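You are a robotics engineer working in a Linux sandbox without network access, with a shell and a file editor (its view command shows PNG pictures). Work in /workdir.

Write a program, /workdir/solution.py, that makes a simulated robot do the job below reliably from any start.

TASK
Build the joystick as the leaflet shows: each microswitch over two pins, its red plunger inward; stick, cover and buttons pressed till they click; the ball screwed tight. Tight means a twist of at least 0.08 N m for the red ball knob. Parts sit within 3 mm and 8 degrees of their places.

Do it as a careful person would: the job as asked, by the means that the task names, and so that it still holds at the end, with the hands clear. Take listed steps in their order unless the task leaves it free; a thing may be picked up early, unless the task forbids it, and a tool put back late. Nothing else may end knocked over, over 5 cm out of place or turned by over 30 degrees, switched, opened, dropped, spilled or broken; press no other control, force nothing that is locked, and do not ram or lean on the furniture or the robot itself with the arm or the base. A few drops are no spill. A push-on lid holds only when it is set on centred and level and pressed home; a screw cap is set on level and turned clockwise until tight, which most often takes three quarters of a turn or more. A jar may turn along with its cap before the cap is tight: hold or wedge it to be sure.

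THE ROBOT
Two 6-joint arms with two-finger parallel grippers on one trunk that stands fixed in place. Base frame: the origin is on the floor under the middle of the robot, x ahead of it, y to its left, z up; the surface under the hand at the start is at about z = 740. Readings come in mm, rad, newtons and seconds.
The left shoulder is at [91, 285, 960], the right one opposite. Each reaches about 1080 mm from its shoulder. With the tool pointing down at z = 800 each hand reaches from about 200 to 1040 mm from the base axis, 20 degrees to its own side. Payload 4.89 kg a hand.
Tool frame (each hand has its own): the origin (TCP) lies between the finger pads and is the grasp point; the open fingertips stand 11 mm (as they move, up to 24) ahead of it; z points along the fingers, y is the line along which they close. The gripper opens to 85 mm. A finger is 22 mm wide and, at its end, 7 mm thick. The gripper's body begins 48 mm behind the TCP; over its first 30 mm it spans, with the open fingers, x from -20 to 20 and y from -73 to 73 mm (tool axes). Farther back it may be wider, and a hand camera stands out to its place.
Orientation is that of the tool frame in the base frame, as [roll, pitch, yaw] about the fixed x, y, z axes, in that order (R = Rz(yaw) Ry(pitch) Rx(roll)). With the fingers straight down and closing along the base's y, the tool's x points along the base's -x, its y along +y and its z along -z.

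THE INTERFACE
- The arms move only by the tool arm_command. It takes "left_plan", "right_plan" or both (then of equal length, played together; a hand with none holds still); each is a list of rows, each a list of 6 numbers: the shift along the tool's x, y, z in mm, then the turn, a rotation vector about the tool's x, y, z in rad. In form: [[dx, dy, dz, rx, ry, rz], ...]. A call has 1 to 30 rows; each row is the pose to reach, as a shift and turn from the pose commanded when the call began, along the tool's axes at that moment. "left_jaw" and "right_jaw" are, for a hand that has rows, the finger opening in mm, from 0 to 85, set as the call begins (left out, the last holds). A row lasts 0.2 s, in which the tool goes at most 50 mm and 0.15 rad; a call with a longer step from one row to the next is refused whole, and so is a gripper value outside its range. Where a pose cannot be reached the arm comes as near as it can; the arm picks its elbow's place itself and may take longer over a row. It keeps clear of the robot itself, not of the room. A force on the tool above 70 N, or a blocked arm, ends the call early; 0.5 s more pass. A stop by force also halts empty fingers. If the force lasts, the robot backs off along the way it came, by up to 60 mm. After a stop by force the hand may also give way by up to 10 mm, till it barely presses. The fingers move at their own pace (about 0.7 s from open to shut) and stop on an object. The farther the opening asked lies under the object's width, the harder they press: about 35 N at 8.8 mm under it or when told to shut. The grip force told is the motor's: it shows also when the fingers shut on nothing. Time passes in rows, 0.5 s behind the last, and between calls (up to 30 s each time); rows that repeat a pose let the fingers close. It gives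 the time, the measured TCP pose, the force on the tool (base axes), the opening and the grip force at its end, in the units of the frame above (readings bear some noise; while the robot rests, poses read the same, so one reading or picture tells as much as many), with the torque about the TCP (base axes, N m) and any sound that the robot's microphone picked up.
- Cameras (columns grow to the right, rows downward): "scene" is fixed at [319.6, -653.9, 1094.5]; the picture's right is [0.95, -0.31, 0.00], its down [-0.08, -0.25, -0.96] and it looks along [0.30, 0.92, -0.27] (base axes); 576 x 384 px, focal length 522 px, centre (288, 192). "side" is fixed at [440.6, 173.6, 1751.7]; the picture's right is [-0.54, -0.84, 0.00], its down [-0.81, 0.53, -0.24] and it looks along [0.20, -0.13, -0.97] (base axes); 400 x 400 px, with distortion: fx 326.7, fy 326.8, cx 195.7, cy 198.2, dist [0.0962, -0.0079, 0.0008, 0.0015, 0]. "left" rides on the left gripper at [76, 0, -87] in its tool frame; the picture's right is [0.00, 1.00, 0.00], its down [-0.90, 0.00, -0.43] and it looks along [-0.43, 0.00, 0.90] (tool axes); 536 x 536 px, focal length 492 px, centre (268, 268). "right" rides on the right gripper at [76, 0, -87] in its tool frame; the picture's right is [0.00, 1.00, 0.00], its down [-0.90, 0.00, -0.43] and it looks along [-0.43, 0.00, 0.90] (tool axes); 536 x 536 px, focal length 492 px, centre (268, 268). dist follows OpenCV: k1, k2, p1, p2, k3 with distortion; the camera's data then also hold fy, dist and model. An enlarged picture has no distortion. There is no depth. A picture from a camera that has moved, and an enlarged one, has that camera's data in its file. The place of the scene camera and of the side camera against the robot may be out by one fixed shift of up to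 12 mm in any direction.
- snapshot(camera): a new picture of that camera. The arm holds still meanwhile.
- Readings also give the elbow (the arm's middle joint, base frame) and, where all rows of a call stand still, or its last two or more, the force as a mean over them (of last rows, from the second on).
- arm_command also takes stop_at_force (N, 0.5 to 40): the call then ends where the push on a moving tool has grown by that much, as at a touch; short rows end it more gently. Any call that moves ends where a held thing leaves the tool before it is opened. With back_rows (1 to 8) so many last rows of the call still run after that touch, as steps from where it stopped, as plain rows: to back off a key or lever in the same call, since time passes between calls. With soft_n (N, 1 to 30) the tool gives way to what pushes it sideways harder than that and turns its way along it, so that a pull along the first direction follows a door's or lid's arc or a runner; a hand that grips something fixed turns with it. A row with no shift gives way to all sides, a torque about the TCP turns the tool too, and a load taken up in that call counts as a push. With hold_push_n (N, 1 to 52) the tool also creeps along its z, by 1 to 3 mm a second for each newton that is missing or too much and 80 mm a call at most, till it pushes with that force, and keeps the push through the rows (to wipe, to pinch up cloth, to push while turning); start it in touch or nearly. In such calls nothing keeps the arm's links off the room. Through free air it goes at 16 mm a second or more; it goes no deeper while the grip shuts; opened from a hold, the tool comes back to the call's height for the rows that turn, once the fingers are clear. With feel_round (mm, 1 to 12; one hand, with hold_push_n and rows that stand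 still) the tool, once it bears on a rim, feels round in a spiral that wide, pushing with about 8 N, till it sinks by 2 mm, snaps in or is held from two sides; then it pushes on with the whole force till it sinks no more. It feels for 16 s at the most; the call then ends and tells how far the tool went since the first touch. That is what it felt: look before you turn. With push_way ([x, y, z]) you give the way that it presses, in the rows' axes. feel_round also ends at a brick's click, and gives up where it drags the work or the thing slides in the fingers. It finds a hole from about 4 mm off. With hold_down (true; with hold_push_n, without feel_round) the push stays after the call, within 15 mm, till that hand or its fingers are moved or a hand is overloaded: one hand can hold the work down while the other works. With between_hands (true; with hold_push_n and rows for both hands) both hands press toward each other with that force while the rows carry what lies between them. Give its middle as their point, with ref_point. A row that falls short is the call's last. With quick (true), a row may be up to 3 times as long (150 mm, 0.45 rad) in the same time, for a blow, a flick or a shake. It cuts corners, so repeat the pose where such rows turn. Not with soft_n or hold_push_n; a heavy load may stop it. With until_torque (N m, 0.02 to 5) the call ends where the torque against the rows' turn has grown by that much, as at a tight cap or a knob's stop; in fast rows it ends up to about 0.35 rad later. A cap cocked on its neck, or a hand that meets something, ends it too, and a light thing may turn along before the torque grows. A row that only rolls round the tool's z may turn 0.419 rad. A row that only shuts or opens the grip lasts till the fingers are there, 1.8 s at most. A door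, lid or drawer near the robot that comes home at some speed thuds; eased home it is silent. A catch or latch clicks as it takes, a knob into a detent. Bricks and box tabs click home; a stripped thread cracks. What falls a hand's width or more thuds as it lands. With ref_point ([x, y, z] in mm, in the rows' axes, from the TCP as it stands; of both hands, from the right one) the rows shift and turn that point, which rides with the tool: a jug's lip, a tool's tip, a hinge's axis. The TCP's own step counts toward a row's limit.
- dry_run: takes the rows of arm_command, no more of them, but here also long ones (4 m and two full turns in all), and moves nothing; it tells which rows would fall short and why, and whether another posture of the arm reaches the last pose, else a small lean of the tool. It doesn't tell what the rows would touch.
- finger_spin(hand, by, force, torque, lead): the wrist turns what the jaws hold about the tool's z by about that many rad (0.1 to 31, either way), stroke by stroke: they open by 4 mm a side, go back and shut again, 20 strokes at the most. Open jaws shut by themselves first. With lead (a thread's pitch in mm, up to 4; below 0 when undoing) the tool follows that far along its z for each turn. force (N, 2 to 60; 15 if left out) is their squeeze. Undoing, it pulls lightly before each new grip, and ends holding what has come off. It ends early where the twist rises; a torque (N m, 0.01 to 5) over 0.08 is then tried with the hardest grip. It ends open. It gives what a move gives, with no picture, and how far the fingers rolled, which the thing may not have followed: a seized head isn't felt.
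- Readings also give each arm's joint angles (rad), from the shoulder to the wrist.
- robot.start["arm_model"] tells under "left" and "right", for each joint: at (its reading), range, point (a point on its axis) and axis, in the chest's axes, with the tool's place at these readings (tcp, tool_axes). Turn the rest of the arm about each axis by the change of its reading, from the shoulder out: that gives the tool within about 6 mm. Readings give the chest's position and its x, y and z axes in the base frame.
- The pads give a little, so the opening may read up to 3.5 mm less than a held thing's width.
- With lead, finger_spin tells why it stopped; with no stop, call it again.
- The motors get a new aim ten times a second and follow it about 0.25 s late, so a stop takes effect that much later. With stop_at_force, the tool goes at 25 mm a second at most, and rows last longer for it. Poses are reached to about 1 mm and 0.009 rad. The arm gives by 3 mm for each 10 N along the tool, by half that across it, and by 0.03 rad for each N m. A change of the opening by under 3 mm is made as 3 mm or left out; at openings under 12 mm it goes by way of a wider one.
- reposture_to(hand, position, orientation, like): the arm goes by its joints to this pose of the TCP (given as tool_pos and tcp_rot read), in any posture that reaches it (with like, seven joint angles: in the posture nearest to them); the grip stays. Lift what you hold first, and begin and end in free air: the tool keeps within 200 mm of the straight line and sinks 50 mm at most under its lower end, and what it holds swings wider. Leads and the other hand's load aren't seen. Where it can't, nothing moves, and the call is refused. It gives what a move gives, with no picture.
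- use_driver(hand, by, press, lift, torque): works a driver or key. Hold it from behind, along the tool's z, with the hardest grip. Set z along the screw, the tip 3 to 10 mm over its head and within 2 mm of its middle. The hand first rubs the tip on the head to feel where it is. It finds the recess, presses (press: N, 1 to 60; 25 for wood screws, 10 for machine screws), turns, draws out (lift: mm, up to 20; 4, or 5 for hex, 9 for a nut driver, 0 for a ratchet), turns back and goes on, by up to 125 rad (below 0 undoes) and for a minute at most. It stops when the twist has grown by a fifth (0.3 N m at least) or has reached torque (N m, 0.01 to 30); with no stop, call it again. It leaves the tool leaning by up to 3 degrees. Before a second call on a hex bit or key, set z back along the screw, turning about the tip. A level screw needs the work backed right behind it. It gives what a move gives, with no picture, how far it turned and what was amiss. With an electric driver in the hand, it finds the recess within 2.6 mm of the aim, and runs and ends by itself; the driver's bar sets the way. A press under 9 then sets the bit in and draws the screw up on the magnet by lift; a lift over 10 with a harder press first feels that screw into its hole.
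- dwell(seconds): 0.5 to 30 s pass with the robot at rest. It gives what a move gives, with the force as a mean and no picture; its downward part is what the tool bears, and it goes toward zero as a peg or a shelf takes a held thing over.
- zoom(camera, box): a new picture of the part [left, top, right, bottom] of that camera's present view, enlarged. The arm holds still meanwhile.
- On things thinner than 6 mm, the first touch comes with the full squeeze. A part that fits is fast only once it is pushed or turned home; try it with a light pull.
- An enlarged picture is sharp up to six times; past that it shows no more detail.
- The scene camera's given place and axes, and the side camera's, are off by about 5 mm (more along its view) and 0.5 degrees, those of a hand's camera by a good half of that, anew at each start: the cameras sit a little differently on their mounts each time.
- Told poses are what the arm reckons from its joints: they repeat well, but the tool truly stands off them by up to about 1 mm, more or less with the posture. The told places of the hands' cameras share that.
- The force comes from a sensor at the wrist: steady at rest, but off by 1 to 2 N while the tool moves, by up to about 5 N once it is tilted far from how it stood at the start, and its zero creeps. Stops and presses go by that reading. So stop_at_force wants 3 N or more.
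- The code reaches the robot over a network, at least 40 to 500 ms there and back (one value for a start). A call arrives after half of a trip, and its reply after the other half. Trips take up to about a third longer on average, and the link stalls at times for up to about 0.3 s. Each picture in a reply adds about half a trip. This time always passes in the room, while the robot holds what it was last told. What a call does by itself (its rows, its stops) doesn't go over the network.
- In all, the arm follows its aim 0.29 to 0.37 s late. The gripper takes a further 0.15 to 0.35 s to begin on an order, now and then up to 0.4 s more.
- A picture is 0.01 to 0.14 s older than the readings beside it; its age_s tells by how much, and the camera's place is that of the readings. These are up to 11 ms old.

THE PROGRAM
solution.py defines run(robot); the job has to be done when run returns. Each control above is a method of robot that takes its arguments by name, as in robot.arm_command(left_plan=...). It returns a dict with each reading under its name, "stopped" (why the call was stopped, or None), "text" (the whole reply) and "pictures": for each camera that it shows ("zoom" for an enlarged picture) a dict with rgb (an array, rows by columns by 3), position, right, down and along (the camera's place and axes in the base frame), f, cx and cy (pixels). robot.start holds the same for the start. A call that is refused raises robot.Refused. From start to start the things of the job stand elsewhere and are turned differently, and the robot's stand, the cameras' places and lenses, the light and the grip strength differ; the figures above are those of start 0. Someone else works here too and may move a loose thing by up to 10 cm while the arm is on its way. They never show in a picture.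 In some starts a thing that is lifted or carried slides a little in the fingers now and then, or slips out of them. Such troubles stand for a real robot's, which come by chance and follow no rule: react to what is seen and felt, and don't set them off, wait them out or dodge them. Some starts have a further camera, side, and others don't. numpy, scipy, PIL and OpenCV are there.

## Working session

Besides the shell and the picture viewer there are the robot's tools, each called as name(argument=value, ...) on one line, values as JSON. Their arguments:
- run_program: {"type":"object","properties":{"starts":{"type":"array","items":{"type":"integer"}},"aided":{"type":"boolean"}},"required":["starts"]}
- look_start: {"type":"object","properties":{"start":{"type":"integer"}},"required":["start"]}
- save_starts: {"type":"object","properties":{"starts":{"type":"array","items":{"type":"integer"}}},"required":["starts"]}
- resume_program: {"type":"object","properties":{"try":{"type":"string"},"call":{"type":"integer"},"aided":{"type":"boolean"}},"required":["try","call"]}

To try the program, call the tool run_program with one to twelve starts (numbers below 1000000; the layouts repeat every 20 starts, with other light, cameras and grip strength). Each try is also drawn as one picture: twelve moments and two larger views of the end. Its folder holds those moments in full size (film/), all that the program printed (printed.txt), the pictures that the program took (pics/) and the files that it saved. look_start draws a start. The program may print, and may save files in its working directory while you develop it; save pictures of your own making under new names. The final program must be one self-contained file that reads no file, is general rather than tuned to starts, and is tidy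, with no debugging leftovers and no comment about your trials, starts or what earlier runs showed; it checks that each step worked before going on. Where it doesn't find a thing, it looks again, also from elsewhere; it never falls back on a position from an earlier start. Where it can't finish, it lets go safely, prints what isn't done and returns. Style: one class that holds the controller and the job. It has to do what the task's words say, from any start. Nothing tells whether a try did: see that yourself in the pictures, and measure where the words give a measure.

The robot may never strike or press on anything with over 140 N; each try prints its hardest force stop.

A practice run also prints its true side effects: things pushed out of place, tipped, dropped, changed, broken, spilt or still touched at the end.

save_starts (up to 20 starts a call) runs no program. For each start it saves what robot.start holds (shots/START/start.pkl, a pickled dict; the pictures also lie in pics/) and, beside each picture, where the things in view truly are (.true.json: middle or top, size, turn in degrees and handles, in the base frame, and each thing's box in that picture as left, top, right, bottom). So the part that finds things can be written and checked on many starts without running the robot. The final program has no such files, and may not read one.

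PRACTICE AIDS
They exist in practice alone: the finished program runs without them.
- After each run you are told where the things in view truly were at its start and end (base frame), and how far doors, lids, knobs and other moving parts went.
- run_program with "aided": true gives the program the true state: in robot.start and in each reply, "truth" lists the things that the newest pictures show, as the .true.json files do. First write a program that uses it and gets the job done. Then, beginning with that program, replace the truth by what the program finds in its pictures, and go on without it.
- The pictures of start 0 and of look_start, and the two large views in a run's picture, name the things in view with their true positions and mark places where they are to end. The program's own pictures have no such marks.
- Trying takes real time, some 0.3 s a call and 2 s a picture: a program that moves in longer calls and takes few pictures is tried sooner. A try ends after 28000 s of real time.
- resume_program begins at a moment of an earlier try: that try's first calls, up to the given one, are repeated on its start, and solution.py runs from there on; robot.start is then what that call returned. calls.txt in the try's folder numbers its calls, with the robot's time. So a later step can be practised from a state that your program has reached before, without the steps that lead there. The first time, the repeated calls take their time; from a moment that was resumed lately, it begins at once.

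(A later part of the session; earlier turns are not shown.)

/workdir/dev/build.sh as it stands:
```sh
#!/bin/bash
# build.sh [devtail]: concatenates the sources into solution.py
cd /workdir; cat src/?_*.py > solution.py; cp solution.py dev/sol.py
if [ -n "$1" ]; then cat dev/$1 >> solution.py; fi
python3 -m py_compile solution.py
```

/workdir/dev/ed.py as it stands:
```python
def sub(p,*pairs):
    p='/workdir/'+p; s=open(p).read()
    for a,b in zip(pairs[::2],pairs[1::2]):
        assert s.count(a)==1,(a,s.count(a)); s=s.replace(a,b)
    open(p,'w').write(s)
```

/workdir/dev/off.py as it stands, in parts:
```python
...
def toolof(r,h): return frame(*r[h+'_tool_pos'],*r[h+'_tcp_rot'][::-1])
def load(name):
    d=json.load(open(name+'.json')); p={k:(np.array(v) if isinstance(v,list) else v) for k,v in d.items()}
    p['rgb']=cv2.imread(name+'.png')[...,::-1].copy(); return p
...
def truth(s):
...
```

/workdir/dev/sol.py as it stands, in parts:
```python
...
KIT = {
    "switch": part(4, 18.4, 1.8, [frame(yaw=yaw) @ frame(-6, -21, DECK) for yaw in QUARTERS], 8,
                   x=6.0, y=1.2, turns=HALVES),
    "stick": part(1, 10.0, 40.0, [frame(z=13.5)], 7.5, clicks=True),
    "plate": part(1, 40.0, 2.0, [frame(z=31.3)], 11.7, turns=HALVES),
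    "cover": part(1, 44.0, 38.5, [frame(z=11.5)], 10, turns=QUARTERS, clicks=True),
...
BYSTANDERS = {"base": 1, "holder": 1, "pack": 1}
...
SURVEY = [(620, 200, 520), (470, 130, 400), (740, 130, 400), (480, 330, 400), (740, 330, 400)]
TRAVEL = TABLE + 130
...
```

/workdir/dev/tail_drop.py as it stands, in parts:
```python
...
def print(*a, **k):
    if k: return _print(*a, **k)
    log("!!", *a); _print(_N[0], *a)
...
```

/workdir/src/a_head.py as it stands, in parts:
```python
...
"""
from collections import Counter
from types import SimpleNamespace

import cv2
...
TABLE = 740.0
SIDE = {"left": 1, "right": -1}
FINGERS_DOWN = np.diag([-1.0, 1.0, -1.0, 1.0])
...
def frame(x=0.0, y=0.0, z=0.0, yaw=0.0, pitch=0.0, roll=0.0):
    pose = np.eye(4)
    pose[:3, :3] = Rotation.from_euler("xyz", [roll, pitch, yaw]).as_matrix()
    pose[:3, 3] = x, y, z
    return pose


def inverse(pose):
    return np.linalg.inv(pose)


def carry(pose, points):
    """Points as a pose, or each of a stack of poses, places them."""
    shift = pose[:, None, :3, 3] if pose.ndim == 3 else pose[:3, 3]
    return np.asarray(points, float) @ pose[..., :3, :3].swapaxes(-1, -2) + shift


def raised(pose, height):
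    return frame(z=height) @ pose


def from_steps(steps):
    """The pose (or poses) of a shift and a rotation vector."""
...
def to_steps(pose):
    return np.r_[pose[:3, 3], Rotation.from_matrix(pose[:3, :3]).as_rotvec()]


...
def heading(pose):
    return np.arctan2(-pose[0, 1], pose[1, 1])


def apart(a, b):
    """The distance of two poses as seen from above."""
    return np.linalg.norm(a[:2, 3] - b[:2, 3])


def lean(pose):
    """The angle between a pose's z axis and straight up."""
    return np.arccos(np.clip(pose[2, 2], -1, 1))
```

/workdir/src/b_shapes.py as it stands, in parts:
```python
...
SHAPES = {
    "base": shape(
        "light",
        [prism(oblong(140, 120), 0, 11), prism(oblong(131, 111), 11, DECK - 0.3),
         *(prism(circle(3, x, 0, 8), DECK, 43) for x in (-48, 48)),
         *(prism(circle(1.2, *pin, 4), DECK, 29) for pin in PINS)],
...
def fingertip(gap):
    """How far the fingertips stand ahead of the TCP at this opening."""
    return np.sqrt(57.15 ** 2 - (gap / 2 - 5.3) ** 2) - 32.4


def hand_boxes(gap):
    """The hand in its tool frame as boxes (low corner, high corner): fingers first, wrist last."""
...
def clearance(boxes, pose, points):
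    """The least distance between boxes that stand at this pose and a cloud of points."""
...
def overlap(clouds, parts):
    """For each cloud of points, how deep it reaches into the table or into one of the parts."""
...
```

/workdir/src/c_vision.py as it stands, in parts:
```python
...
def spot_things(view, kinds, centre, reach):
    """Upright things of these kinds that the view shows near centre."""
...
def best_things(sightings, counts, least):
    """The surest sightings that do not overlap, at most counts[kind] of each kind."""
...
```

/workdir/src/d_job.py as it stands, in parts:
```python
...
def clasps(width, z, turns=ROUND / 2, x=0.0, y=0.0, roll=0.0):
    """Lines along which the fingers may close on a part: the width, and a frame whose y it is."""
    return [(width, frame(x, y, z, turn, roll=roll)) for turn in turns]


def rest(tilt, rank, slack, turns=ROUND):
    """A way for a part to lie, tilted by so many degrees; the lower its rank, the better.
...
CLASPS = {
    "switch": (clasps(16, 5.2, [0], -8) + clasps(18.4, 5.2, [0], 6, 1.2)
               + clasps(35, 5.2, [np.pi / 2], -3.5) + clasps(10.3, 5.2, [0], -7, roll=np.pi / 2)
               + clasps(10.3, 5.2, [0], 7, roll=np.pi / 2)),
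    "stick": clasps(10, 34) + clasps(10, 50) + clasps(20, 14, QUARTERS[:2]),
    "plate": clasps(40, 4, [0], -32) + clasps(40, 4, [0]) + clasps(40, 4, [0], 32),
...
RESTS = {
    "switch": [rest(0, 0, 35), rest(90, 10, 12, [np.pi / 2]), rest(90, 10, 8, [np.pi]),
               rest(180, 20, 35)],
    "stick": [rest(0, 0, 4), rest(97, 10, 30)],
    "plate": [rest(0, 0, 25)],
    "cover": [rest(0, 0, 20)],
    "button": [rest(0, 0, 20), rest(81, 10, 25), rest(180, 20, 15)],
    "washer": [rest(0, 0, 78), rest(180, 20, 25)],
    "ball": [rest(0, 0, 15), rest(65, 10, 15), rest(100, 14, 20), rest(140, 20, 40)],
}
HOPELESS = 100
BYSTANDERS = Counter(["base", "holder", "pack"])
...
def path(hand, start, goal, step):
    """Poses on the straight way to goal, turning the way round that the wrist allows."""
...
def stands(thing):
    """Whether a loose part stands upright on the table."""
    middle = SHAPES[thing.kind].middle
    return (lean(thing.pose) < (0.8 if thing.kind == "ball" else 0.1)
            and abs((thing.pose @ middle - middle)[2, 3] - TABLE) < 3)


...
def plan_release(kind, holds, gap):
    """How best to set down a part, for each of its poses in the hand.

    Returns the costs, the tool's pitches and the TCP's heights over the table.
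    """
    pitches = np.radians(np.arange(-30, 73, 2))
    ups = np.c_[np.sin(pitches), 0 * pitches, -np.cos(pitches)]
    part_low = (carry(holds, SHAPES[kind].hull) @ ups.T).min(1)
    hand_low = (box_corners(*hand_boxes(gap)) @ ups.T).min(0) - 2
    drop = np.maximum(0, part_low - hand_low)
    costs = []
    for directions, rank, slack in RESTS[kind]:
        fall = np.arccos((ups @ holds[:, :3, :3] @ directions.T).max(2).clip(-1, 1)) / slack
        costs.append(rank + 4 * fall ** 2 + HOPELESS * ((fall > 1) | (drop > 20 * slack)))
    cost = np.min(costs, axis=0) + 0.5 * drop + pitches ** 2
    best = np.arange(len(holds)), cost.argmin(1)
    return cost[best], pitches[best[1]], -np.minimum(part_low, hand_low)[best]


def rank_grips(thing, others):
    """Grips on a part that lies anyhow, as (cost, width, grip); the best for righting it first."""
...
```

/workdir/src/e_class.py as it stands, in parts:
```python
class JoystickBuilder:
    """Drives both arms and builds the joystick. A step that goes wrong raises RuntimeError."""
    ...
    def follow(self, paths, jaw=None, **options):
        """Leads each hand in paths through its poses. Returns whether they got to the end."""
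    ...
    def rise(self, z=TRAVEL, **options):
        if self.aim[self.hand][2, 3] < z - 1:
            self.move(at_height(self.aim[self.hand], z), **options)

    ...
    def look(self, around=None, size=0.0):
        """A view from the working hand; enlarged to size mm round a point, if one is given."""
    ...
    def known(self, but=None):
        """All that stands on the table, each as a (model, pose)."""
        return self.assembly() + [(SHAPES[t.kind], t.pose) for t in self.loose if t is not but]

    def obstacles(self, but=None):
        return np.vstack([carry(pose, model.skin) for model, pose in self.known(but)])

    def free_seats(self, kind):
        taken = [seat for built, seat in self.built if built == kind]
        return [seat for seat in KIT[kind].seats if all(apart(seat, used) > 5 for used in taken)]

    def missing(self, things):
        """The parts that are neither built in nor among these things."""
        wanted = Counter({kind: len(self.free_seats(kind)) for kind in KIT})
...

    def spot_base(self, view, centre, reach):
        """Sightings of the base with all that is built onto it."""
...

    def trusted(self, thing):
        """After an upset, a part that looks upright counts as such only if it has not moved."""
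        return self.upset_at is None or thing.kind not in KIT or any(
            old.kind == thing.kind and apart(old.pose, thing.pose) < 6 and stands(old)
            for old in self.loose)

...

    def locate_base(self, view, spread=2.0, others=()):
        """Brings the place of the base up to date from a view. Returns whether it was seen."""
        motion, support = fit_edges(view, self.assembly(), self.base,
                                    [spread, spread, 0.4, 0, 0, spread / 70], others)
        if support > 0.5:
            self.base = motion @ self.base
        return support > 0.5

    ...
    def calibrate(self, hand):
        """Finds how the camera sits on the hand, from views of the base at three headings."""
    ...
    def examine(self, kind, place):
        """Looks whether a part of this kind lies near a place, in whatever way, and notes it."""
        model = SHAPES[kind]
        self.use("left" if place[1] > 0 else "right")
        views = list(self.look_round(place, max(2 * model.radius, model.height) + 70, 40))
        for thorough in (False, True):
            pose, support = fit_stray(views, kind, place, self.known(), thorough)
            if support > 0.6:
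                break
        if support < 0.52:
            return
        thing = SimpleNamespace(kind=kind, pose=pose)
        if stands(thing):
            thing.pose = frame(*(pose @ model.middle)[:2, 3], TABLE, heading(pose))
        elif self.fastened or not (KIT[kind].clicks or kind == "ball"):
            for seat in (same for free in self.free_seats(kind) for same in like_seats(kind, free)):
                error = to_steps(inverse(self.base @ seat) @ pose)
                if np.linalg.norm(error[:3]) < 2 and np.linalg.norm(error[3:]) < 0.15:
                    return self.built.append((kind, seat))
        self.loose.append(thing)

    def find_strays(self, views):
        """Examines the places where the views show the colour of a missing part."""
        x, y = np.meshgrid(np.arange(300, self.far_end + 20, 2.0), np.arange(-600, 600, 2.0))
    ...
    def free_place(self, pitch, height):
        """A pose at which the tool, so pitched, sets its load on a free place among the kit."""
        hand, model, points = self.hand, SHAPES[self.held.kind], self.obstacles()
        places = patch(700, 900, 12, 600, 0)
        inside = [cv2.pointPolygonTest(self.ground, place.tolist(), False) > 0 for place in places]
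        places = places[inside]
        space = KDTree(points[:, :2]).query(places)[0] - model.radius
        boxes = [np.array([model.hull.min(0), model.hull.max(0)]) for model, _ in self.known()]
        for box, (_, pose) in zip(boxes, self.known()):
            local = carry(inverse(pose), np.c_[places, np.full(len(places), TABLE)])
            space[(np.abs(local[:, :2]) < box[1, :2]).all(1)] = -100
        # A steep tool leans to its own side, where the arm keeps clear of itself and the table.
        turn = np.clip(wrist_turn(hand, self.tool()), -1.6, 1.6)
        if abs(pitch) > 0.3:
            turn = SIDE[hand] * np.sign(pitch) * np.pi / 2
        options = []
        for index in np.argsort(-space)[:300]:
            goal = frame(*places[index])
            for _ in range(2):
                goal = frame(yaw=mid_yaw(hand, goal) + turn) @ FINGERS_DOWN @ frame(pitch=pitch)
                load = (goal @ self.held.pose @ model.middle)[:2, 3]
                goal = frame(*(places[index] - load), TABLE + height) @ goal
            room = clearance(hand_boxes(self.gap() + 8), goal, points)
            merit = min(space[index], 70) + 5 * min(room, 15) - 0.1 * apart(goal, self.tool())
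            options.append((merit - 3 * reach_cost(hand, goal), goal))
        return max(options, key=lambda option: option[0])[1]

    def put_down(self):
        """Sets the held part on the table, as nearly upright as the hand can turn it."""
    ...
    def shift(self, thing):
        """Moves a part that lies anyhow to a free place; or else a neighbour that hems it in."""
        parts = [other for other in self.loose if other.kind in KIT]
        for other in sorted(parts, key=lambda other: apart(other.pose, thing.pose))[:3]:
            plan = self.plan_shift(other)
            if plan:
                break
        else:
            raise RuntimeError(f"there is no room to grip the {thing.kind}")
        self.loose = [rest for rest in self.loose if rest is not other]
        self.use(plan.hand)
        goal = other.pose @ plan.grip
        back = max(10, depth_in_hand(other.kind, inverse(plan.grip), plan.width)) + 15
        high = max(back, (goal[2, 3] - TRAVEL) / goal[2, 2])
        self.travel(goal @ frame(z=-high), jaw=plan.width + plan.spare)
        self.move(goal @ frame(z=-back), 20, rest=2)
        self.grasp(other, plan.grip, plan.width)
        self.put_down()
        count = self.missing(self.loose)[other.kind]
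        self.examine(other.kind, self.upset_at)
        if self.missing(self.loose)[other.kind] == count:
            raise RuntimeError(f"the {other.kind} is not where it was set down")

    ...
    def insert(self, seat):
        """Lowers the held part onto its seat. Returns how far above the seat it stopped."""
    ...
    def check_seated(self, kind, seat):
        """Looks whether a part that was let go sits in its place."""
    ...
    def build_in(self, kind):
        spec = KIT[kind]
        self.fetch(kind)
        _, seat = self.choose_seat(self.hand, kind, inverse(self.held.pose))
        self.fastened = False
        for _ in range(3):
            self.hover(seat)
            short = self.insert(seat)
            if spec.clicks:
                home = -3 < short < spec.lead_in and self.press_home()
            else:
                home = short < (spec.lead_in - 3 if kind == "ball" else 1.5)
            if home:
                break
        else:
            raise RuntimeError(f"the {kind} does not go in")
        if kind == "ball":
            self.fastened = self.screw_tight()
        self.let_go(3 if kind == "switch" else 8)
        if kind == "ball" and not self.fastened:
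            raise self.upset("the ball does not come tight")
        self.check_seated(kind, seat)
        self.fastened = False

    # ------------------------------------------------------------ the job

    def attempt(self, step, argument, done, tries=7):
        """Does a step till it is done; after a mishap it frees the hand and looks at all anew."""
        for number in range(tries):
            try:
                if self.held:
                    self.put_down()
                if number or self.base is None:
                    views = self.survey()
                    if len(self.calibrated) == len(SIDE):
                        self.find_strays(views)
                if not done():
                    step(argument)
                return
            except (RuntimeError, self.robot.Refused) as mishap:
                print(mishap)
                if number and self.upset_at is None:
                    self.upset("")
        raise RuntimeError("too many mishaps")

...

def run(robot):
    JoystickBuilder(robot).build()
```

```bash
cd /workdir && python3 - <<'EOF'
import sys; sys.path.insert(0,'dev')
from ed import sub
p='/workdir/src/e_class.py'; s=open(p).read()
def cut(a,b,new):
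    global s
    i=s.index(a); j=s.index(b,i) if b else len(s); s=s[:i]+new+s[j:]
cut('    def trusted(self, thing):','    def locate_base(','''    def unmoved(self, thing):
        """Whether a thing that looks upright is known to have stood just there."""
        return any(old.kind == thing.kind and apart(old.pose, thing.pose) < 6 and stands(old)
                   for old in self.loose)

    def survey(self, wary):
        """Finds the base and the upright things, from more places as long as some are missing.

        If wary, it leaves out parts that have moved, as they may only seem to be upright.
        """
        counts = self.missing([]) + BYSTANDERS
        kinds = [kind for kind in counts if kind != "base"]
        self.rise()
        sightings, views = [], []
        for x, y, distance in SURVEY:
            paths = {}
            for hand in SIDE:
                pose = frame(pitch=0.26) @ FINGERS_DOWN
                eye = carry(pose @ self.mount[hand], [0, 0, distance])
                pose = frame(*([x, SIDE[hand] * y, TABLE] - eye)) @ pose
                paths[hand] = path(hand, self.aim[hand], pose, 40) + [pose] * 2
            self.follow(paths, jaw=85)
            for self.hand in SIDE:
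                views.append(self.look())
                area = (x, SIDE[self.hand] * y), 0.6 * distance
                sightings += self.spot_base(views[-1], *area)
                sightings += [thing for thing in spot_things(views[-1], kinds, *area)
                              if not wary or thing.kind in BYSTANDERS or self.unmoved(thing)]
            things = best_things(sightings, counts, 0.5)
            if not self.missing(things) and any(thing.kind == "base" for thing in things):
                break
        else:
            if self.base is not None:
                sightings.append(SimpleNamespace(kind="base", pose=self.base, quality=1.0))
            things = best_things(sightings, counts, 0.35)
        bases = [thing.pose for thing in things if thing.kind == "base"]
        if not bases:
            raise RuntimeError("the base is not to be seen")
        self.base = bases[0]
        self.loose = [thing for thing in things if thing.kind != "base"]
        if self.ground is None:
            self.ground = cv2.convexHull(np.float32([thing.pose[:2, 3] for thing in things]))
            self.far_end = max(self.base[0, 3] + 180, self.ground[..., 0].max() + 30)
        return views

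''')
cut('        boxes = [np.array([model.hull','        # A steep tool','''        spots = np.c_[places, np.full(len(places), TABLE + 1)]
        space[overlap(spots[:, None], self.known()) > 0] = -100
''')
cut('    def attempt(self','def run(robot)','''    def to_do(self):
        """The parts that are still to be built in, in the leaflet's order."""
        return [kind for kind in KIT for _ in self.free_seats(kind)]

    def take_stock(self, mishaps):
        """Frees the hand and finds everything anew."""
        if self.held:
            self.put_down()
        views = self.survey(wary=self.upset_at is not None or mishaps > 1)
        if mishaps:
            self.find_strays(views)

    def build(self):
        """Works step by step, and gives up when one step keeps going wrong."""
        uncalibrated, mishaps = list(SIDE), 0
        while self.to_do() and mishaps < 7:
            try:
                if mishaps or self.base is None:
                    self.take_stock(mishaps)
                if uncalibrated:
                    self.calibrate(uncalibrated[0])
                    del uncalibrated[0]
                elif self.to_do():
                    self.build_in(self.to_do()[0])
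                mishaps = 0
            except (RuntimeError, self.robot.Refused) as mishap:
                print(f"Mishap: {mishap}.")
                mishaps += 1
        with suppress(RuntimeError, self.robot.Refused):
            if self.held:
                self.put_down()
        self.rise(TRAVEL + 80)
        if self.to_do():
            print("Not built in:", ", ".join(self.to_do()))


''')
open(p,'w').write(s)
sub('src/e_class.py','''        self.check_seated(kind, seat)
        self.fastened = False
''','''        self.check_seated(kind, seat)
''','''        parts = [other for other in self.loose if other.kind in KIT]
        for other in sorted(parts, key=lambda other: apart(other.pose, thing.pose))[:3]:
''','''        near = [t for t in self.loose if t.kind in KIT and apart(t.pose, thing.pose) < 110]
        for other in sorted(near, key=lambda t: apart(t.pose, thing.pose)):
''','''        self.loose = [rest for rest in self.loose if rest is not other]''','''        self.loose = [t for t in self.loose if t is not other]''',
'''        count = self.missing(self.loose)[other.kind]
        self.examine(other.kind, self.upset_at)
        if self.missing(self.loose)[other.kind] == count:
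''','''        if not self.examine(other.kind, self.upset_at):
''','''        if support < 0.52:
            return
''','''        if support < 0.52:
            return False
''','''                    return self.built.append((kind, seat))
        self.loose.append(thing)
''','''                    self.built.append((kind, seat))
                    return True
        self.loose.append(thing)
        return True
''','''"""Looks whether a part of this kind lies near a place, in whatever way, and notes it."""''','''"""Whether a part of this kind lies near a place, in whatever way; if so, notes how."""''')
sub('src/a_head.py','from collections import Counter\n','from collections import Counter\nfrom contextlib import suppress\n')
EOF
cat > dev/mock.py <<'EOF'
"""A kinematic stand-in that exercises the control flow and the regrasp planning. mock.py [starts]; env DROP=1"""
import off, sol, sys, os
from off import *
def settle(k,P):
    up=P[2,:3]; U=np.vstack([r[0] for r in RESTS[k]]); u=U[(U@up).argmax()]
    if k=='washer': u=np.array([0,0,1. if up[2]>0 else -1.])
    if k in('button','stick','ball') and abs(u[2])<.99: h=up[:2]/np.linalg.norm(up[:2]); u=np.r_[h*np.linalg.norm(u[:2]),u[2]]
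    Q=P.copy(); Q[:3,:3]=P[:3,:3]@Rotation.align_vectors([up],[u])[0].as_matrix(); m=SHAPES[k].middle
    Q[:3,3]+=(P@m-Q@m)[:3,3]; return raised(Q,740-carry(Q,SHAPES[k].hull)[:,2].min())
class Robot:
    class Refused(Exception): pass
    def __init__(s,n):
        s.start=pickle.load(open(f'../shots/{n%20}/start.pkl','rb')); s.r={k:v for k,v in s.start.items() if k!='pictures'}
        s.T={h:toolof(s.r,h) for h in SIDE}; s.n=0; s.pic=s.start['pictures']['right']; s.W=[list(t) for t in truth(n)]; s.hold=None
        s.rng=np.random.default_rng(n); s.low=1e9
    def out(s,**k):
        s.n+=1; assert s.n<2500
        for h in SIDE:
            s.r[h+'_tool_pos']=s.T[h][:3,3].tolist(); s.r[h+'_tcp_rot']=Rotation.from_matrix(s.T[h][:3,:3]).as_euler('xyz').tolist()
        return {**s.r,'stopped':None,'text':'',**k}
    def arm_command(s,**a):
        F={}; f=sys._getframe(1)
        while f: F.setdefault(f.f_code.co_name,f.f_locals); f=f.f_back
        for h in SIDE:
            if h+'_plan' in a:
                R=np.array(a[h+'_plan']); assert len(R)<=30; P=[np.eye(4)]+list(from_steps(R))
                for p,q in zip(P,P[1:]):
                    d=to_steps(inverse(p)@q); assert np.linalg.norm(d[:3])<=50 and np.linalg.norm(d[3:])<=.15,d
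                s.T[h]=s.T[h]@P[-1]
                if h+'_jaw' in a:
                    j=a[h+'_jaw']; s.r[h+'_finger_gap']=j
                    if 'grasp' in F:
                        t=F['grasp']['thing']; w=min((w for w in s.W if w[0]==t.kind),key=lambda w:apart(w[1],t.pose)); s.W=[x for x in s.W if x is not w]
                        s.hold=(t.kind,inverse(s.T[h])@t.pose); s.r[h+'_finger_gap']=j+10
                        if 'shift' in F: print('   take',t.kind,h,'lean',round(np.degrees(lean(t.pose))),'w',j+10,'tilt',round(180-np.degrees(lean(s.T[h]))),end=' -> ')
                    elif 'put_down' in F:
                        k,H=s.hold; Q=s.T[h]@H; s.W.append([k,settle(k,Q)]); print('tilt',round(180-np.degrees(lean(s.T[h]))),'lean',round(np.degrees(lean(Q))),'drop',round(carry(Q,SHAPES[k].hull)[:,2].min()-736),Q[:2,3].round(),'head',round(np.degrees(heading(s.T[h]))))
                if os.environ.get('DROP') and 'hover' in F and s.rng.random()<.2:
                    k,_=s.hold; b=F['hover']['self']; s.r[h+'_finger_gap']-=10
                    while 1:
                        Q=settle(k,from_steps(np.r_[b.base[:2,3]+s.rng.uniform(-150,150,2),760,Rotation.random(random_state=s.rng).as_rotvec()*(.1 if k in('plate','cover') else 1)]))
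                        if KDTree(b.obstacles()).query(carry(Q,SHAPES[k].skin))[0].min()>4 and overlap(carry(raised(Q,.1),SHAPES[k].skin)[None],b.known())[0]==0: break
                    s.W.append([k,Q])
                s.r[h+'_ft_torque']=[0,0,.25*('until_torque' in a)]
        return s.out(text='heard: snap' if 'hold_push_n' in a else '')
    def snapshot(s,camera): return s.out(pictures={camera:s.pic})
    def zoom(s,camera,box): return s.out(pictures={'zoom':s.pic})
    def finger_spin(s,**a): return s.out(stopped='twist')
for n in map(int,sys.argv[1:]) if sys.argv[1:] else range(20):
    r=Robot(n); b=JoystickBuilder(r); mid=lambda k,P:(P@SHAPES[k].middle)[:3,3]
    sol.spot_things=lambda v,kinds,c,reach:[SimpleNamespace(kind=k,pose=P.copy(),quality=.9) for k,P in r.W if k in kinds and np.abs(P[:2,3]-c).max()<reach and lean(P)<.1]
    sol.search_colours=lambda v,m,c,reach,floor:[(.9,raised(P,floor-740)) for k,P in r.W if k=='base']
    sol.spot_strays=lambda v,kind,known,pl:[(.5,mid(k,P)) for k,P in r.W if k==kind and all(apart(P,Q)>6 for _,Q in known)]
    def fs(V,kind,place,known,th):
        c=[P for k,P in r.W if k==kind and np.abs(mid(k,P)-place)[:2].max()<40 and all(apart(P,Q)>6 for _,Q in known)]
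        return (c[0],.9) if c else (np.eye(4),.1)
    sol.fit_stray=fs; sol.fit_edges=lambda *a,**k:(np.eye(4),.9)
    t0=time.time(); b.build(); print(n,len(b.built),r.n,round(time.time()-t0,1))
EOF
dev/build.sh && cd dev && export OMP_NUM_THREADS=1 && timeout 200 python3 mock.py 0 1 2 && DROP=1 timeout 300 python3 mock.py 0 2 3 | grep -v Mishap
```

```text
0 11 219 4.2
   take switch right lean 0 w 16.0 tilt 0 -> tilt 0 lean 0 drop 0 [ 564. -282.] head -21
1 11 234 4.0
2 11 217 1.7
   take switch left lean 90 w 35.0 tilt 0 -> tilt 70 lean 20 drop 0 [552. -76.] head 77
   take switch right lean 180 w 35.0 tilt 5 -> tilt 4 lean 179 drop 0 [552. -90.] head -28
   take switch right lean 180 w 35.0 tilt 0 -> tilt 0 lean 180 drop 0 [552. -90.] head -28
   take switch right lean 180 w 35.0 tilt 0 -> tilt 0 lean 180 drop 0 [552. -90.] head -28
   take switch right lean 180 w 35.0 tilt 0 -> tilt 0 lean 180 drop 0 [552. -90.] head -28
   take switch right lean 180 w 35.0 tilt 0 -> tilt 0 lean 180 drop 0 [552. -90.] head -28
   take switch right lean 180 w 35.0 tilt 0 -> tilt 0 lean 180 drop 0 [552. -90.] head -28
   take switch right lean 180 w 35.0 tilt 0 -> tilt 0 lean 180 drop 0 [552. -90.] head -28
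   take switch right lean 180 w 35.0 tilt 0 -> tilt 0 lean 180 drop 0 [552. -90.] head -28
   take switch right lean 180 w 35.0 tilt 0 -> tilt 0 lean 180 drop 0 [552. -90.] head -28
   take switch right lean 180 w 35.0 tilt 0 -> tilt 0 lean 180 drop 0 [552. -90.] head -28
   take switch right lean 180 w 35.0 tilt 0 -> tilt 0 lean 180 drop 0 [552. -90.] head -28
   take switch right lean 180 w 35.0 tilt 0 -> tilt 0 lean 180 drop 0 [552. -90.] head -28
   take switch right lean 180 w 35.0 tilt 0 -> tilt 0 lean 180 drop 0 [552. -90.] head -28
   take switch right lean 180 w 35.0 tilt 0 -> tilt 0 lean 180 drop 0 [552. -90.] head -28
   take switch right lean 180 w 35.0 tilt 0 -> tilt 0 lean 180 drop 0 [552. -90.] head -28
   take switch right lean 180 w 35.0 tilt 0 -> tilt 0 lean 180 drop 0 [552. -90.] head -28
   take switch right lean 180 w 35.0 tilt 0 -> tilt 0 lean 180 drop 0 [552. -90.] head -28
   take switch right lean 180 w 35.0 tilt 0 -> tilt 0 lean 180 drop 0 [552. -90.] head -28
   take switch right lean 180 w 35.0 tilt 0 -> tilt 0 lean 180 drop 0 [552. -90.] head -28
   take switch right lean 180 w 35.0 tilt 0 -> tilt 0 lean 180 drop 0 [552. -90.] head -28
   take switch right lean 180 w 35.0 tilt 0 -> tilt 0 lean 180 drop 0 [552. -90.] head -28
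   take switch right lean 180 w 35.0 tilt 0 -> tilt 0 lean 180 drop 0 [552. -90.] head -28
   take switch right lean 180 w 35.0 tilt 0 -> tilt 0 lean 180 drop 0 [552. -90.] head -28
   take switch right lean 180 w 35.0 tilt 0 -> tilt 0 lean 180 drop 0 [552. -90.] head -28
   take switch right lean 180 w 35.0 tilt 0 -> tilt 0 lean 180 drop 0 [552. -90.] head -28
   take switch right lean 180 w 35.0 tilt 0 -> tilt 0 lean 180 drop 0 [552. -90.] head -28
   take switch right lean 180 w 35.0 tilt 0 -> tilt 0 lean 180 drop 0 [552. -90.] head -28
   take switch right lean 180 w 35.0 tilt 0 -> tilt 0 lean 180 drop 0 [552. -90.] head -28
   take switch right lean 180 w 35.0 tilt 0 -> tilt 0 lean 180 drop 0 [552. -90.] head -28
   take switch right lean 180 w 35.0 tilt 0 -> tilt 0 lean 180 drop 0 [552. -90.] head -28
   take switch right lean 180 w 35.0 tilt 0 -> tilt 0 lean 180 drop 0 [552. -90.] head -28
   take switch right lean 180 w 35.0 tilt 0 -> tilt 0 lean 180 drop 0 [552. -90.] head -28
   take switch right lean 180 w 35.0 tilt 0 -> tilt 0 lean 180 drop 0 [552. -90.] head -28
   take switch right lean 180 w 35.0 tilt 0 -> tilt 0 lean 180 drop 0 [552. -90.] head -28
   take switch right lean 180 w 35.0 tilt 0 -> tilt 0 lean 180 drop 0 [552. -90.] head -28
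   take switch right lean 180 w 35.0 tilt 0 -> tilt 0 lean 180 drop 0 [552. -90.] head -28
   take switch right lean 180 w 35.0 tilt 0 -> tilt 0 lean 180 drop 0 [552. -90.] head -28
   take switch right lean 180 w 35.0 tilt 0 -> tilt 0 lean 180 drop 0 [552. -90.] head -28
   take switch right lean 180 w 35.0 tilt 0 -> tilt 0 lean 180 drop 0 [552. -90.] head -28
   take switch right lean 180 w 35.0 tilt 0 -> tilt 0 lean 180 drop 0 [552. -90.] head -28
   take switch right lean 180 w 35.0 tilt 0 -> tilt 0 lean 180 drop 0 [552. -90.] head -28
   take switch right lean 180 w 35.0 tilt 0 -> tilt 0 lean 180 drop 0 [552. -90.] head -28
   take switch right lean 180 w 35.0 tilt 0 -> tilt 0 lean 180 drop 0 [552. -90.] head -28
   take switch right lean 180 w 35.0 tilt 0 -> tilt 0 lean 180 drop 0 [552. -90.] head -28
   take switch right lean 180 w 35.0 tilt 0 -> tilt 0 lean 180 drop 0 [552. -90.] head -28
   take switch right lean 180 w 35.0 tilt 0 -> tilt 0 lean 180 drop 0 [552. -90.] head -28
   take switch right lean 180 w 35.0 tilt 0 -> tilt 0 lean 180 drop 0 [552. -90.] head -28
   take switch right lean 180 w 35.0 tilt 0 -> tilt 0 lean 180 drop 0 [552. -90.] head -28
Not built in: switch, switch, stick, plate, cover, button, button, washer, ball
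0 2 1059 53.5
   take switch right lean 180 w 35.0 tilt 0 -> tilt 0 lean 180 drop 0 [ 503. -126.] head 43
   take switch right lean 180 w 35.0 tilt 0 -> tilt 0 lean 180 drop 0 [ 503. -126.] head 43
   take switch right lean 180 w 35.0 tilt 0 -> tilt 0 lean 180 drop 0 [ 503. -126.] head 43
   take switch right lean 180 w 35.0 tilt 0 -> tilt 0 lean 180 drop 0 [ 503. -126.] head 43
   take switch right lean 180 w 35.0 tilt 0 -> tilt 0 lean 180 drop 0 [ 503. -126.] head 43
   take switch right lean 180 w 35.0 tilt 0 -> tilt 0 lean 180 drop 0 [ 503. -126.] head 43
   take switch right lean 180 w 35.0 tilt 0 -> tilt 0 lean 180 drop 0 [ 503. -126.] head 43
   take switch right lean 180 w 35.0 tilt 0 -> tilt 0 lean 180 drop 0 [ 503. -126.] head 43
   take switch right lean 180 w 35.0 tilt 0 -> tilt 0 lean 180 drop 0 [ 503. -126.] head 43
   take switch right lean 180 w 35.0 tilt 0 -> tilt 0 lean 180 drop 0 [ 503. -126.] head 43
   take switch right lean 180 w 35.0 tilt 0 -> tilt 0 lean 180 drop 0 [ 503. -126.] head 43
   take switch right lean 180 w 35.0 tilt 0 -> tilt 0 lean 180 drop 0 [ 503. -126.] head 43
   take switch right lean 180 w 35.0 tilt 0 -> tilt 0 lean 180 drop 0 [ 503. -126.] head 43
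   take switch right lean 180 w 35.0 tilt 0 -> tilt 0 lean 180 drop 0 [ 503. -126.] head 43
   take switch right lean 180 w 35.0 tilt 0 -> tilt 0 lean 180 drop 0 [ 503. -126.] head 43
   take switch right lean 180 w 35.0 tilt 0 -> tilt 0 lean 180 drop 0 [ 503. -126.] head 43
   take switch right lean 180 w 35.0 tilt 0 -> tilt 0 lean 180 drop 0 [ 503. -126.] head 43
   take switch right lean 180 w 35.0 tilt 0 -> tilt 0 lean 180 drop 0 [ 503. -126.] head 43
   take switch right lean 180 w 35.0 tilt 0 -> tilt 0 lean 180 drop 0 [ 503. -126.] head 43
   take switch right lean 180 w 35.0 tilt 0 -> tilt 0 lean 180 drop 0 [ 503. -126.] head 43
   take switch right lean 180 w 35.0 tilt 0 -> tilt 0 lean 180 drop 0 [ 503. -126.] head 43
   take switch right lean 180 w 35.0 tilt 0 -> tilt 0 lean 180 drop 0 [ 503. -126.] head 43
   take switch right lean 180 w 35.0 tilt 0 -> tilt 0 lean 180 drop 0 [ 503. -126.] head 43
   take switch right lean 180 w 35.0 tilt 0 -> tilt 0 lean 180 drop 0 [ 503. -126.] head 43
   take switch right lean 180 w 35.0 tilt 0 -> tilt 0 lean 180 drop 0 [ 503. -126.] head 43
   take switch right lean 180 w 35.0 tilt 0 -> tilt 0 lean 180 drop 0 [ 503. -126.] head 43
   take switch right lean 180 w 35.0 tilt 0 -> tilt 0 lean 180 drop 0 [ 503. -126.] head 43
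   take switch right lean 180 w 35.0 tilt 0 -> tilt 0 lean 180 drop 0 [ 503. -126.] head 43
   take switch right lean 180 w 35.0 tilt 0 -> tilt 0 lean 180 drop 0 [ 503. -126.] head 43
   take switch right lean 180 w 35.0 tilt 0 -> tilt 0 lean 180 drop 0 [ 503. -126.] head 43
   take switch right lean 180 w 35.0 tilt 0 -> tilt 0 lean 180 drop 0 [ 503. -126.] head 43
   take switch right lean 180 w 35.0 tilt 0 -> tilt 0 lean 180 drop 0 [ 503. -126.] head 43
   take switch right lean 180 w 35.0 tilt 0 -> tilt 0 lean 180 drop 0 [ 503. -126.] head 43
   take switch right lean 180 w 35.0 tilt 0 -> tilt 0 lean 180 drop 0 [ 503. -126.] head 43
   take switch right lean 180 w 35.0 tilt 0 -> tilt 0 lean 180 drop 0 [ 503. -126.] head 43
   take switch right lean 180 w 35.0 tilt 0 -> tilt 0 lean 180 drop 0 [ 503. -126.] head 43
   take switch right lean 180 w 35.0 tilt 0 -> tilt 0 lean 180 drop 0 [ 503. -126.] head 43
   take switch right lean 180 w 35.0 tilt 0 -> tilt 0 lean 180 drop 0 [ 503. -126.] head 43
   take switch right lean 180 w 35.0 tilt 0 -> tilt 0 lean 180 drop 0 [ 503. -126.] head 43
   take switch right lean 180 w 35.0 tilt 0 -> tilt 0 lean 180 drop 0 [ 503. -126.] head 43
   take switch right lean 180 w 35.0 tilt 0 -> tilt 0 lean 180 drop 0 [ 503. -126.] head 43
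   take switch right lean 180 w 35.0 tilt 0 -> tilt 0 lean 180 drop 0 [ 503. -126.] head 43
   take switch right lean 180 w 35.0 tilt 0 -> tilt 0 lean 180 drop 0 [ 503. -126.] head 43
   take switch right lean 180 w 35.0 tilt 0 -> tilt 0 lean 180 drop 0 [ 503. -126.] head 43
   take switch right lean 180 w 35.0 tilt 0 -> tilt 0 lean 180 drop 0 [ 503. -126.] head 43
   take switch right lean 180 w 35.0 tilt 0 -> tilt 0 lean 180 drop 0 [ 503. -126.] head 43
   take switch right lean 180 w 35.0 tilt 0 -> tilt 0 lean 180 drop 0 [ 503. -126.] head 43
   take switch right lean 180 w 35.0 tilt 0 -> tilt 0 lean 180 drop 0 [ 503. -126.] head 43
Not built in: switch, switch, switch, stick, plate, cover, button, button, washer, ball
2 1 993 44.9
   take switch left lean 90 w 16.0 tilt 30 -> tilt 30 lean 30 drop 0 [709.   9.] head -102
   take switch left lean 0 w 16.0 tilt 0 -> tilt 0 lean 0 drop 0 [455. -42.] head -11
   take switch left lean 180 w 16.0 tilt 0 -> tilt 0 lean 180 drop 0 [455. -42.] head -44
   take switch right lean 180 w 35.0 tilt 0 -> tilt 0 lean 180 drop 0 [455. -54.] head 45
   take switch right lean 180 w 35.0 tilt 0 -> tilt 0 lean 180 drop 0 [455. -54.] head 45
   take switch right lean 180 w 35.0 tilt 0 -> tilt 0 lean 180 drop 0 [455. -54.] head 45
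   take switch right lean 180 w 35.0 tilt 0 -> tilt 0 lean 180 drop 0 [455. -54.] head 45
   take switch right lean 180 w 35.0 tilt 0 -> tilt 0 lean 180 drop 0 [455. -54.] head 45
   take switch right lean 180 w 35.0 tilt 0 -> tilt 0 lean 180 drop 0 [455. -54.] head 45
   take switch right lean 180 w 35.0 tilt 0 -> tilt 0 lean 180 drop 0 [455. -54.] head 45
   take switch right lean 180 w 35.0 tilt 0 -> tilt 0 lean 180 drop 0 [455. -54.] head 45
   take switch right lean 180 w 35.0 tilt 0 -> tilt 0 lean 180 drop 0 [455. -54.] head 45
   take switch right lean 180 w 35.0 tilt 0 -> tilt 0 lean 180 drop 0 [455. -54.] head 45
   take switch right lean 180 w 35.0 tilt 0 -> tilt 0 lean 180 drop 0 [455. -54.] head 45
   take switch right lean 180 w 35.0 tilt 0 -> tilt 0 lean 180 drop 0 [455. -54.] head 45
   take switch right lean 180 w 35.0 tilt 0 -> tilt 0 lean 180 drop 0 [455. -54.] head 45
   take switch right lean 180 w 35.0 tilt 0 -> tilt 0 lean 180 drop 0 [455. -54.] head 45
   take switch right lean 180 w 35.0 tilt 0 -> tilt 0 lean 180 drop 0 [455. -54.] head 45
   take switch right lean 180 w 35.0 tilt 0 -> tilt 0 lean 180 drop 0 [455. -54.] head 45
   take switch right lean 180 w 35.0 tilt 0 -> tilt 0 lean 180 drop 0 [455. -54.] head 45
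   take switch right lean 180 w 35.0 tilt 0 -> tilt 0 lean 180 drop 0 [455. -54.] head 45
   take switch right lean 180 w 35.0 tilt 0 -> tilt 0 lean 180 drop 0 [455. -54.] head 45
   take switch right lean 180 w 35.0 tilt 0 -> tilt 0 lean 180 drop 0 [455. -54.] head 45
   take switch right lean 180 w 35.0 tilt 0 -> tilt 0 lean 180 drop 0 [455. -54.] head 45
   take switch right lean 180 w 35.0 tilt 0 -> tilt 0 lean 180 drop 0 [455. -54.] head 45
   take switch right lean 180 w 35.0 tilt 0 -> tilt 0 lean 180 drop 0 [455. -54.] head 45
   take switch right lean 180 w 35.0 tilt 0 -> tilt 0 lean 180 drop 0 [455. -54.] head 45
   take switch right lean 180 w 35.0 tilt 0 -> tilt 0 lean 180 drop 0 [455. -54.] head 45
   take switch right lean 180 w 35.0 tilt 0 -> tilt 0 lean 180 drop 0 [455. -54.] head 45
   take switch right lean 180 w 35.0 tilt 0 -> tilt 0 lean 180 drop 0 [455. -54.] head 45
   take switch right lean 180 w 35.0 tilt 0 -> tilt 0 lean 180 drop 0 [455. -54.] head 45
   take switch right lean 180 w 35.0 tilt 0 -> tilt 0 lean 180 drop 0 [455. -54.] head 45
   take switch right lean 180 w 35.0 tilt 0 -> tilt 0 lean 180 drop 0 [455. -54.] head 45
   take switch right lean 180 w 35.0 tilt 0 -> tilt 0 lean 180 drop 0 [455. -54.] head 45
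   take switch right lean 180 w 35.0 tilt 0 -> tilt 0 lean 180 drop 0 [455. -54.] head 45
   take switch right lean 180 w 35.0 tilt 0 -> tilt 0 lean 180 drop 0 [455. -54.] head 45
   take switch right lean 180 w 35.0 tilt 0 -> tilt 0 lean 180 drop 0 [455. -54.] head 45
   take switch right lean 180 w 35.0 tilt 0 -> tilt 0 lean 180 drop 0 [455. -54.] head 45
   take switch right lean 180 w 35.0 tilt 0 -> tilt 0 lean 180 drop 0 [455. -54.] head 45
   take switch right lean 180 w 35.0 tilt 0 -> tilt 0 lean 180 drop 0 [455. -54.] head 45
   take switch right lean 180 w 35.0 tilt 0 -> tilt 0 lean 180 drop 0 [455. -54.] head 45
   take switch right lean 180 w 35.0 tilt 0 -> tilt 0 lean 180 drop 0 [455. -54.] head 45
Not built in: switch, stick, plate, cover, button, button, washer, ball
3 3 1001 38.5
```

```bash
cd /workdir/dev && python3 - <<'EOF'
from ed import sub
sub('src/d_job.py','''    "switch": [rest(0, 0, 35), rest(90, 10, 12, [np.pi / 2]), rest(90, 10, 8, [np.pi]),
               rest(180, 20, 35)],
    "stick": [rest(0, 0, 4), rest(97, 10, 30)],''','''    "switch": [rest(0, 0, 35), rest(90, 1, 18, [np.pi / 2]), rest(90, 1, 10, [np.pi]),
               rest(180, 2, 35)],
    "stick": [rest(0, 0, 4), rest(97, 1, 30)],''','rest(81, 10, 25), rest(180, 20, 15)','rest(81, 1, 25), rest(180, 2, 15)','rest(180, 20, 25)','rest(180, 2, 25)',
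'rest(65, 10, 15), rest(100, 14, 20), rest(140, 20, 40)','rest(65, 1, 15), rest(90, 1.3, 20), rest(140, 2, 40)','HOPELESS = 100','HOPELESS = 200',
'costs.append(rank + 4','costs.append(30 * rank + 4')
EOF
./build.sh; cat > t5.py <<'EOF'
from off import *
def lie(k,up):
    P=np.eye(4); P[:3,:3]=Rotation.align_vectors([[0,0,1]],[up])[0].as_matrix(); P=frame(600,100,0,.3)@P
    return raised(P,740-carry(P,SHAPES[k].hull)[:,2].min())
def U(t,a=0): return frame(yaw=np.radians(a),pitch=np.radians(t))[:3,2]
for k,u in [('switch',U(180)),('switch',U(90,90)),('switch',U(90,180)),('switch',U(98,-90)),('stick',U(97,0)),('stick',U(96,45)),('button',U(81)),('button',U(180)),('washer',U(180)),('ball',U(59)),('ball',U(90)),('ball',U(110)),('ball',U(180))]:
    t=SimpleNamespace(kind=k,pose=lie(k,u)); t0=time.time(); R=rank_grips(t,[]); dt=time.time()-t0
    R=[r for r in R[:3000] if clearance(hand_boxes(r[1]+1),r[2],SHAPES[k].skin)>=0]
    c,w,g=R[0]; T=t.pose@g; _,p,h=plan_release(k,inverse(g)[None],w); Q=frame(z=h[0])@FINGERS_DOWN@frame(pitch=p[0])@inverse(g)
    cl=[c_ for w_,c_ in CLASPS[k] if w_==w]; o=min((carry(inverse(g),c_[:3,3]) for c_ in cl),key=lambda v:abs(v[0]))
    print(k,round(np.degrees(lean(t.pose))),'cost',round(c,1),'w',w,'pick',round(np.degrees(np.arcsin(T[2,0]))),'aside',o[0].round(1),'depth',round(fingertip(w)-o[2],1),'place',round(np.degrees(p[0])),'lean',round(np.degrees(lean(Q))),'drop',carry(Q,SHAPES[k].hull)[:,2].min().round(1),len(R),round(dt,1))
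EOF
OMP_NUM_THREADS=1 python3 t5.py
```

```text
switch 180 cost 38.5 w 35 pick -5 aside -0.0 depth 2.5 place 70 lean 105 drop 4.4 58 0.1
switch 90 cost 5.4 w 35 pick -10 aside -7.0 depth 2.5 place 68 lean 12 drop 0.2 324 0.1
switch 90 cost 3.3 w 16 pick -15 aside -7.0 depth 9.0 place 62 lean 13 drop 0.0 820 0.1
switch 98 cost 5.3 w 35 pick -13 aside -7.0 depth 5.0 place 70 lean 15 drop 0.7 174 0.1
stick 97 cost 3.5 w 20 pick -27 aside 0.0 depth 5.0 place 70 lean 0 drop 0.3 420 0.1
stick 96 cost 3.3 w 10 pick -26 aside -0.0 depth 5.0 place 70 lean 0 drop 0.0 1217 0.1
button 81 cost 1.5 w 27.6 pick -21 aside 0.0 depth 9.0 place 58 lean 2 drop 0.0 1430 0.2
button 180 cost 33.1 w 22.8 pick -15 aside 0.0 depth 9.0 place 70 lean 95 drop 0.4 2232 0.4
washer 180 cost 8.0 w 38 pick -40 aside 0.0 depth 2.5 place 72 lean 68 drop 0.0 2760 0.2
ball 59 cost 0.8 w 34 pick -14 aside 0.0 depth 9.0 place 44 lean 1 drop -0.0 2578 0.3
ball 90 cost 1.8 w 34 pick -25 aside -0.0 depth 9.0 place 64 lean 1 drop 0.0 2140 0.2
ball 110 cost 2.9 w 34 pick -35 aside 0.0 depth 9.0 place 72 lean 3 drop 0.0 1848 0.3
ball 180 cost 33.4 w 34 pick -40 aside -0.0 depth 9.0 place 70 lean 70 drop 0.0 3000 0.4
```

```bash
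cd /workdir/dev && python3 - <<'EOF'
from ed import sub
sub('src/d_job.py','''    "switch": (clasps(16, 5.2, [0], -8) + clasps(18.4, 5.2, [0], 6, 1.2)
''','''    "switch": (clasps(16, 5.2, [0], -8) + clasps(16, 3.2, [0], -8) + clasps(18.4, 5.2, [0], 6, 1.2)
''')
EOF
./build.sh; export OMP_NUM_THREADS=1; python3 t5.py | head -4;  DROP=1 timeout 500 python3 mock.py 0 2 3 4 5 6 7 | grep -v "slipped" | uniq -c | cut -c5- | head -70
```

```text
switch 180 cost 34.1 w 16 pick -15 aside 0.0 depth 2.5 place 72 lean 93 drop -0.0 110 0.1
switch 90 cost 5.4 w 35 pick -10 aside -7.0 depth 2.5 place 68 lean 12 drop 0.2 324 0.0
switch 90 cost 3.3 w 16 pick -15 aside -7.0 depth 9.0 place 62 lean 13 drop 0.0 1134 0.1
switch 98 cost 5.3 w 35 pick -13 aside -7.0 depth 5.0 place 70 lean 15 drop 0.7 174 0.1
  1    take switch left lean 90 w 35.0 tilt 0 -> tilt 70 lean 20 drop 0 [552. -76.] head 77
  1    take switch right lean 180 w 16.0 tilt 40 -> tilt 50 lean 90 drop 0 [552. -95.] head -91
  1    take switch right lean 90 w 16.0 tilt 10 -> tilt 68 lean 12 drop 0 [528. -55.] head -90
  1    take switch left lean 180 w 16.0 tilt 15 -> tilt 72 lean 93 drop 0 [515. 119.] head 99
  1    take switch left lean 90 w 16.0 tilt 30 -> tilt 30 lean 30 drop 0 [553. -88.] head -113
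  1 0 11 462 10.3
  1    take switch right lean 180 w 16.0 tilt 15 -> tilt 72 lean 93 drop 0 [ 574. -275.] head -117
  1    take switch right lean 90 w 16.0 tilt 30 -> tilt 30 lean 30 drop 0 [ 575. -272.] head 76
  1    take switch right lean 180 w 16.0 tilt 15 -> tilt 72 lean 93 drop 0 [733.  61.] head -82
  1    take switch left lean 90 w 16.0 tilt 15 -> tilt 62 lean 13 drop 0 [721.   7.] head 86
  1    take stick left lean 97 w 20.0 tilt 27 -> tilt 70 lean 0 drop 0 [636. 210.] head 108
  1    take ball left lean 140 w 34.0 tilt 15 -> tilt 58 lean 67 drop 0 [697.  47.] head 87
  1    take ball left lean 65 w 34.0 tilt 5 -> tilt 58 lean 2 drop 0 [709.  19.] head 86
  1    take ball left lean 140 w 34.0 tilt 40 -> tilt 30 lean 70 drop 0 [479. 191.] head -87
  1    take ball left lean 65 w 34.0 tilt 35 -> tilt 30 lean 0 drop 0 [479. 162.] head -89
  1    take ball left lean 90 w 34.0 tilt 20 -> tilt 68 lean 2 drop 0 [696. 163.] head 101
  1    take ball right lean 65 w 34.0 tilt 36 -> tilt 30 lean 5 drop 0 [ 431. -128.] head 93
  1 2 11 698 30.4
  1    take switch left lean 90 w 16.0 tilt 30 -> tilt 30 lean 30 drop 0 [709.   9.] head -102
  1    take switch left lean 0 w 16.0 tilt 0 -> tilt 0 lean 0 drop 0 [455. -42.] head -11
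  1    take switch left lean 180 w 35.0 tilt 5 -> tilt 70 lean 105 drop 4 [ 469. -109.] head 72
  1    take switch right lean 90 w 35.0 tilt 0 -> tilt 70 lean 20 drop 0 [ 455. -104.] head -96
  1    take button left lean 81 w 27.6 tilt 5 -> tilt 72 lean 8 drop 0 [575. 260.] head 115
  1 3 11 497 12.9
  1    take switch left lean 180 w 16.0 tilt 15 -> tilt 72 lean 93 drop 0 [405. 191.] head 112
  1    take switch left lean 90 w 16.0 tilt 30 -> tilt 30 lean 30 drop 0 [407. 189.] head -84
  1    take switch left lean 0 w 35.0 tilt 5 -> tilt 4 lean 1 drop 0 [407. 186.] head -74
  1    take washer left lean 180 w 38.0 tilt 40 -> tilt 72 lean 68 drop 0 [648. 130.] head 99
  1 4 11 474 12.9
  2    take switch left lean 90 w 16.0 tilt 15 -> tilt 62 lean 13 drop 0 [ 697. -137.] head 75
  1    take ball left lean 90 w 34.0 tilt 25 -> tilt 64 lean 1 drop 0 [684. 234.] head 107
  1 5 11 428 10.2
  1    take stick right lean 97 w 10.0 tilt 27 -> tilt 70 lean 0 drop 0 [491. -78.] head -93
  1    take stick right lean 97 w 20.0 tilt 28 -> tilt 70 lean 0 drop 0 [841.  66.] head -83
  1 6 11 351 7.5
  1    take switch left lean 90 w 16.0 tilt 15 -> tilt 62 lean 13 drop 0 [491. 223.] head 112
  1    take button left lean 81 w 27.6 tilt 14 -> tilt 68 lean 2 drop 0 [757.  55.] head 91
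  1    take ball left lean 140 w 34.0 tilt 11 -> tilt 64 lean 66 drop 0 [520. 285.] head 117
  1    take ball left lean 65 w 34.0 tilt 35 -> tilt 30 lean 0 drop 0 [528. 270.] head -75
  1 7 11 416 15.4
```

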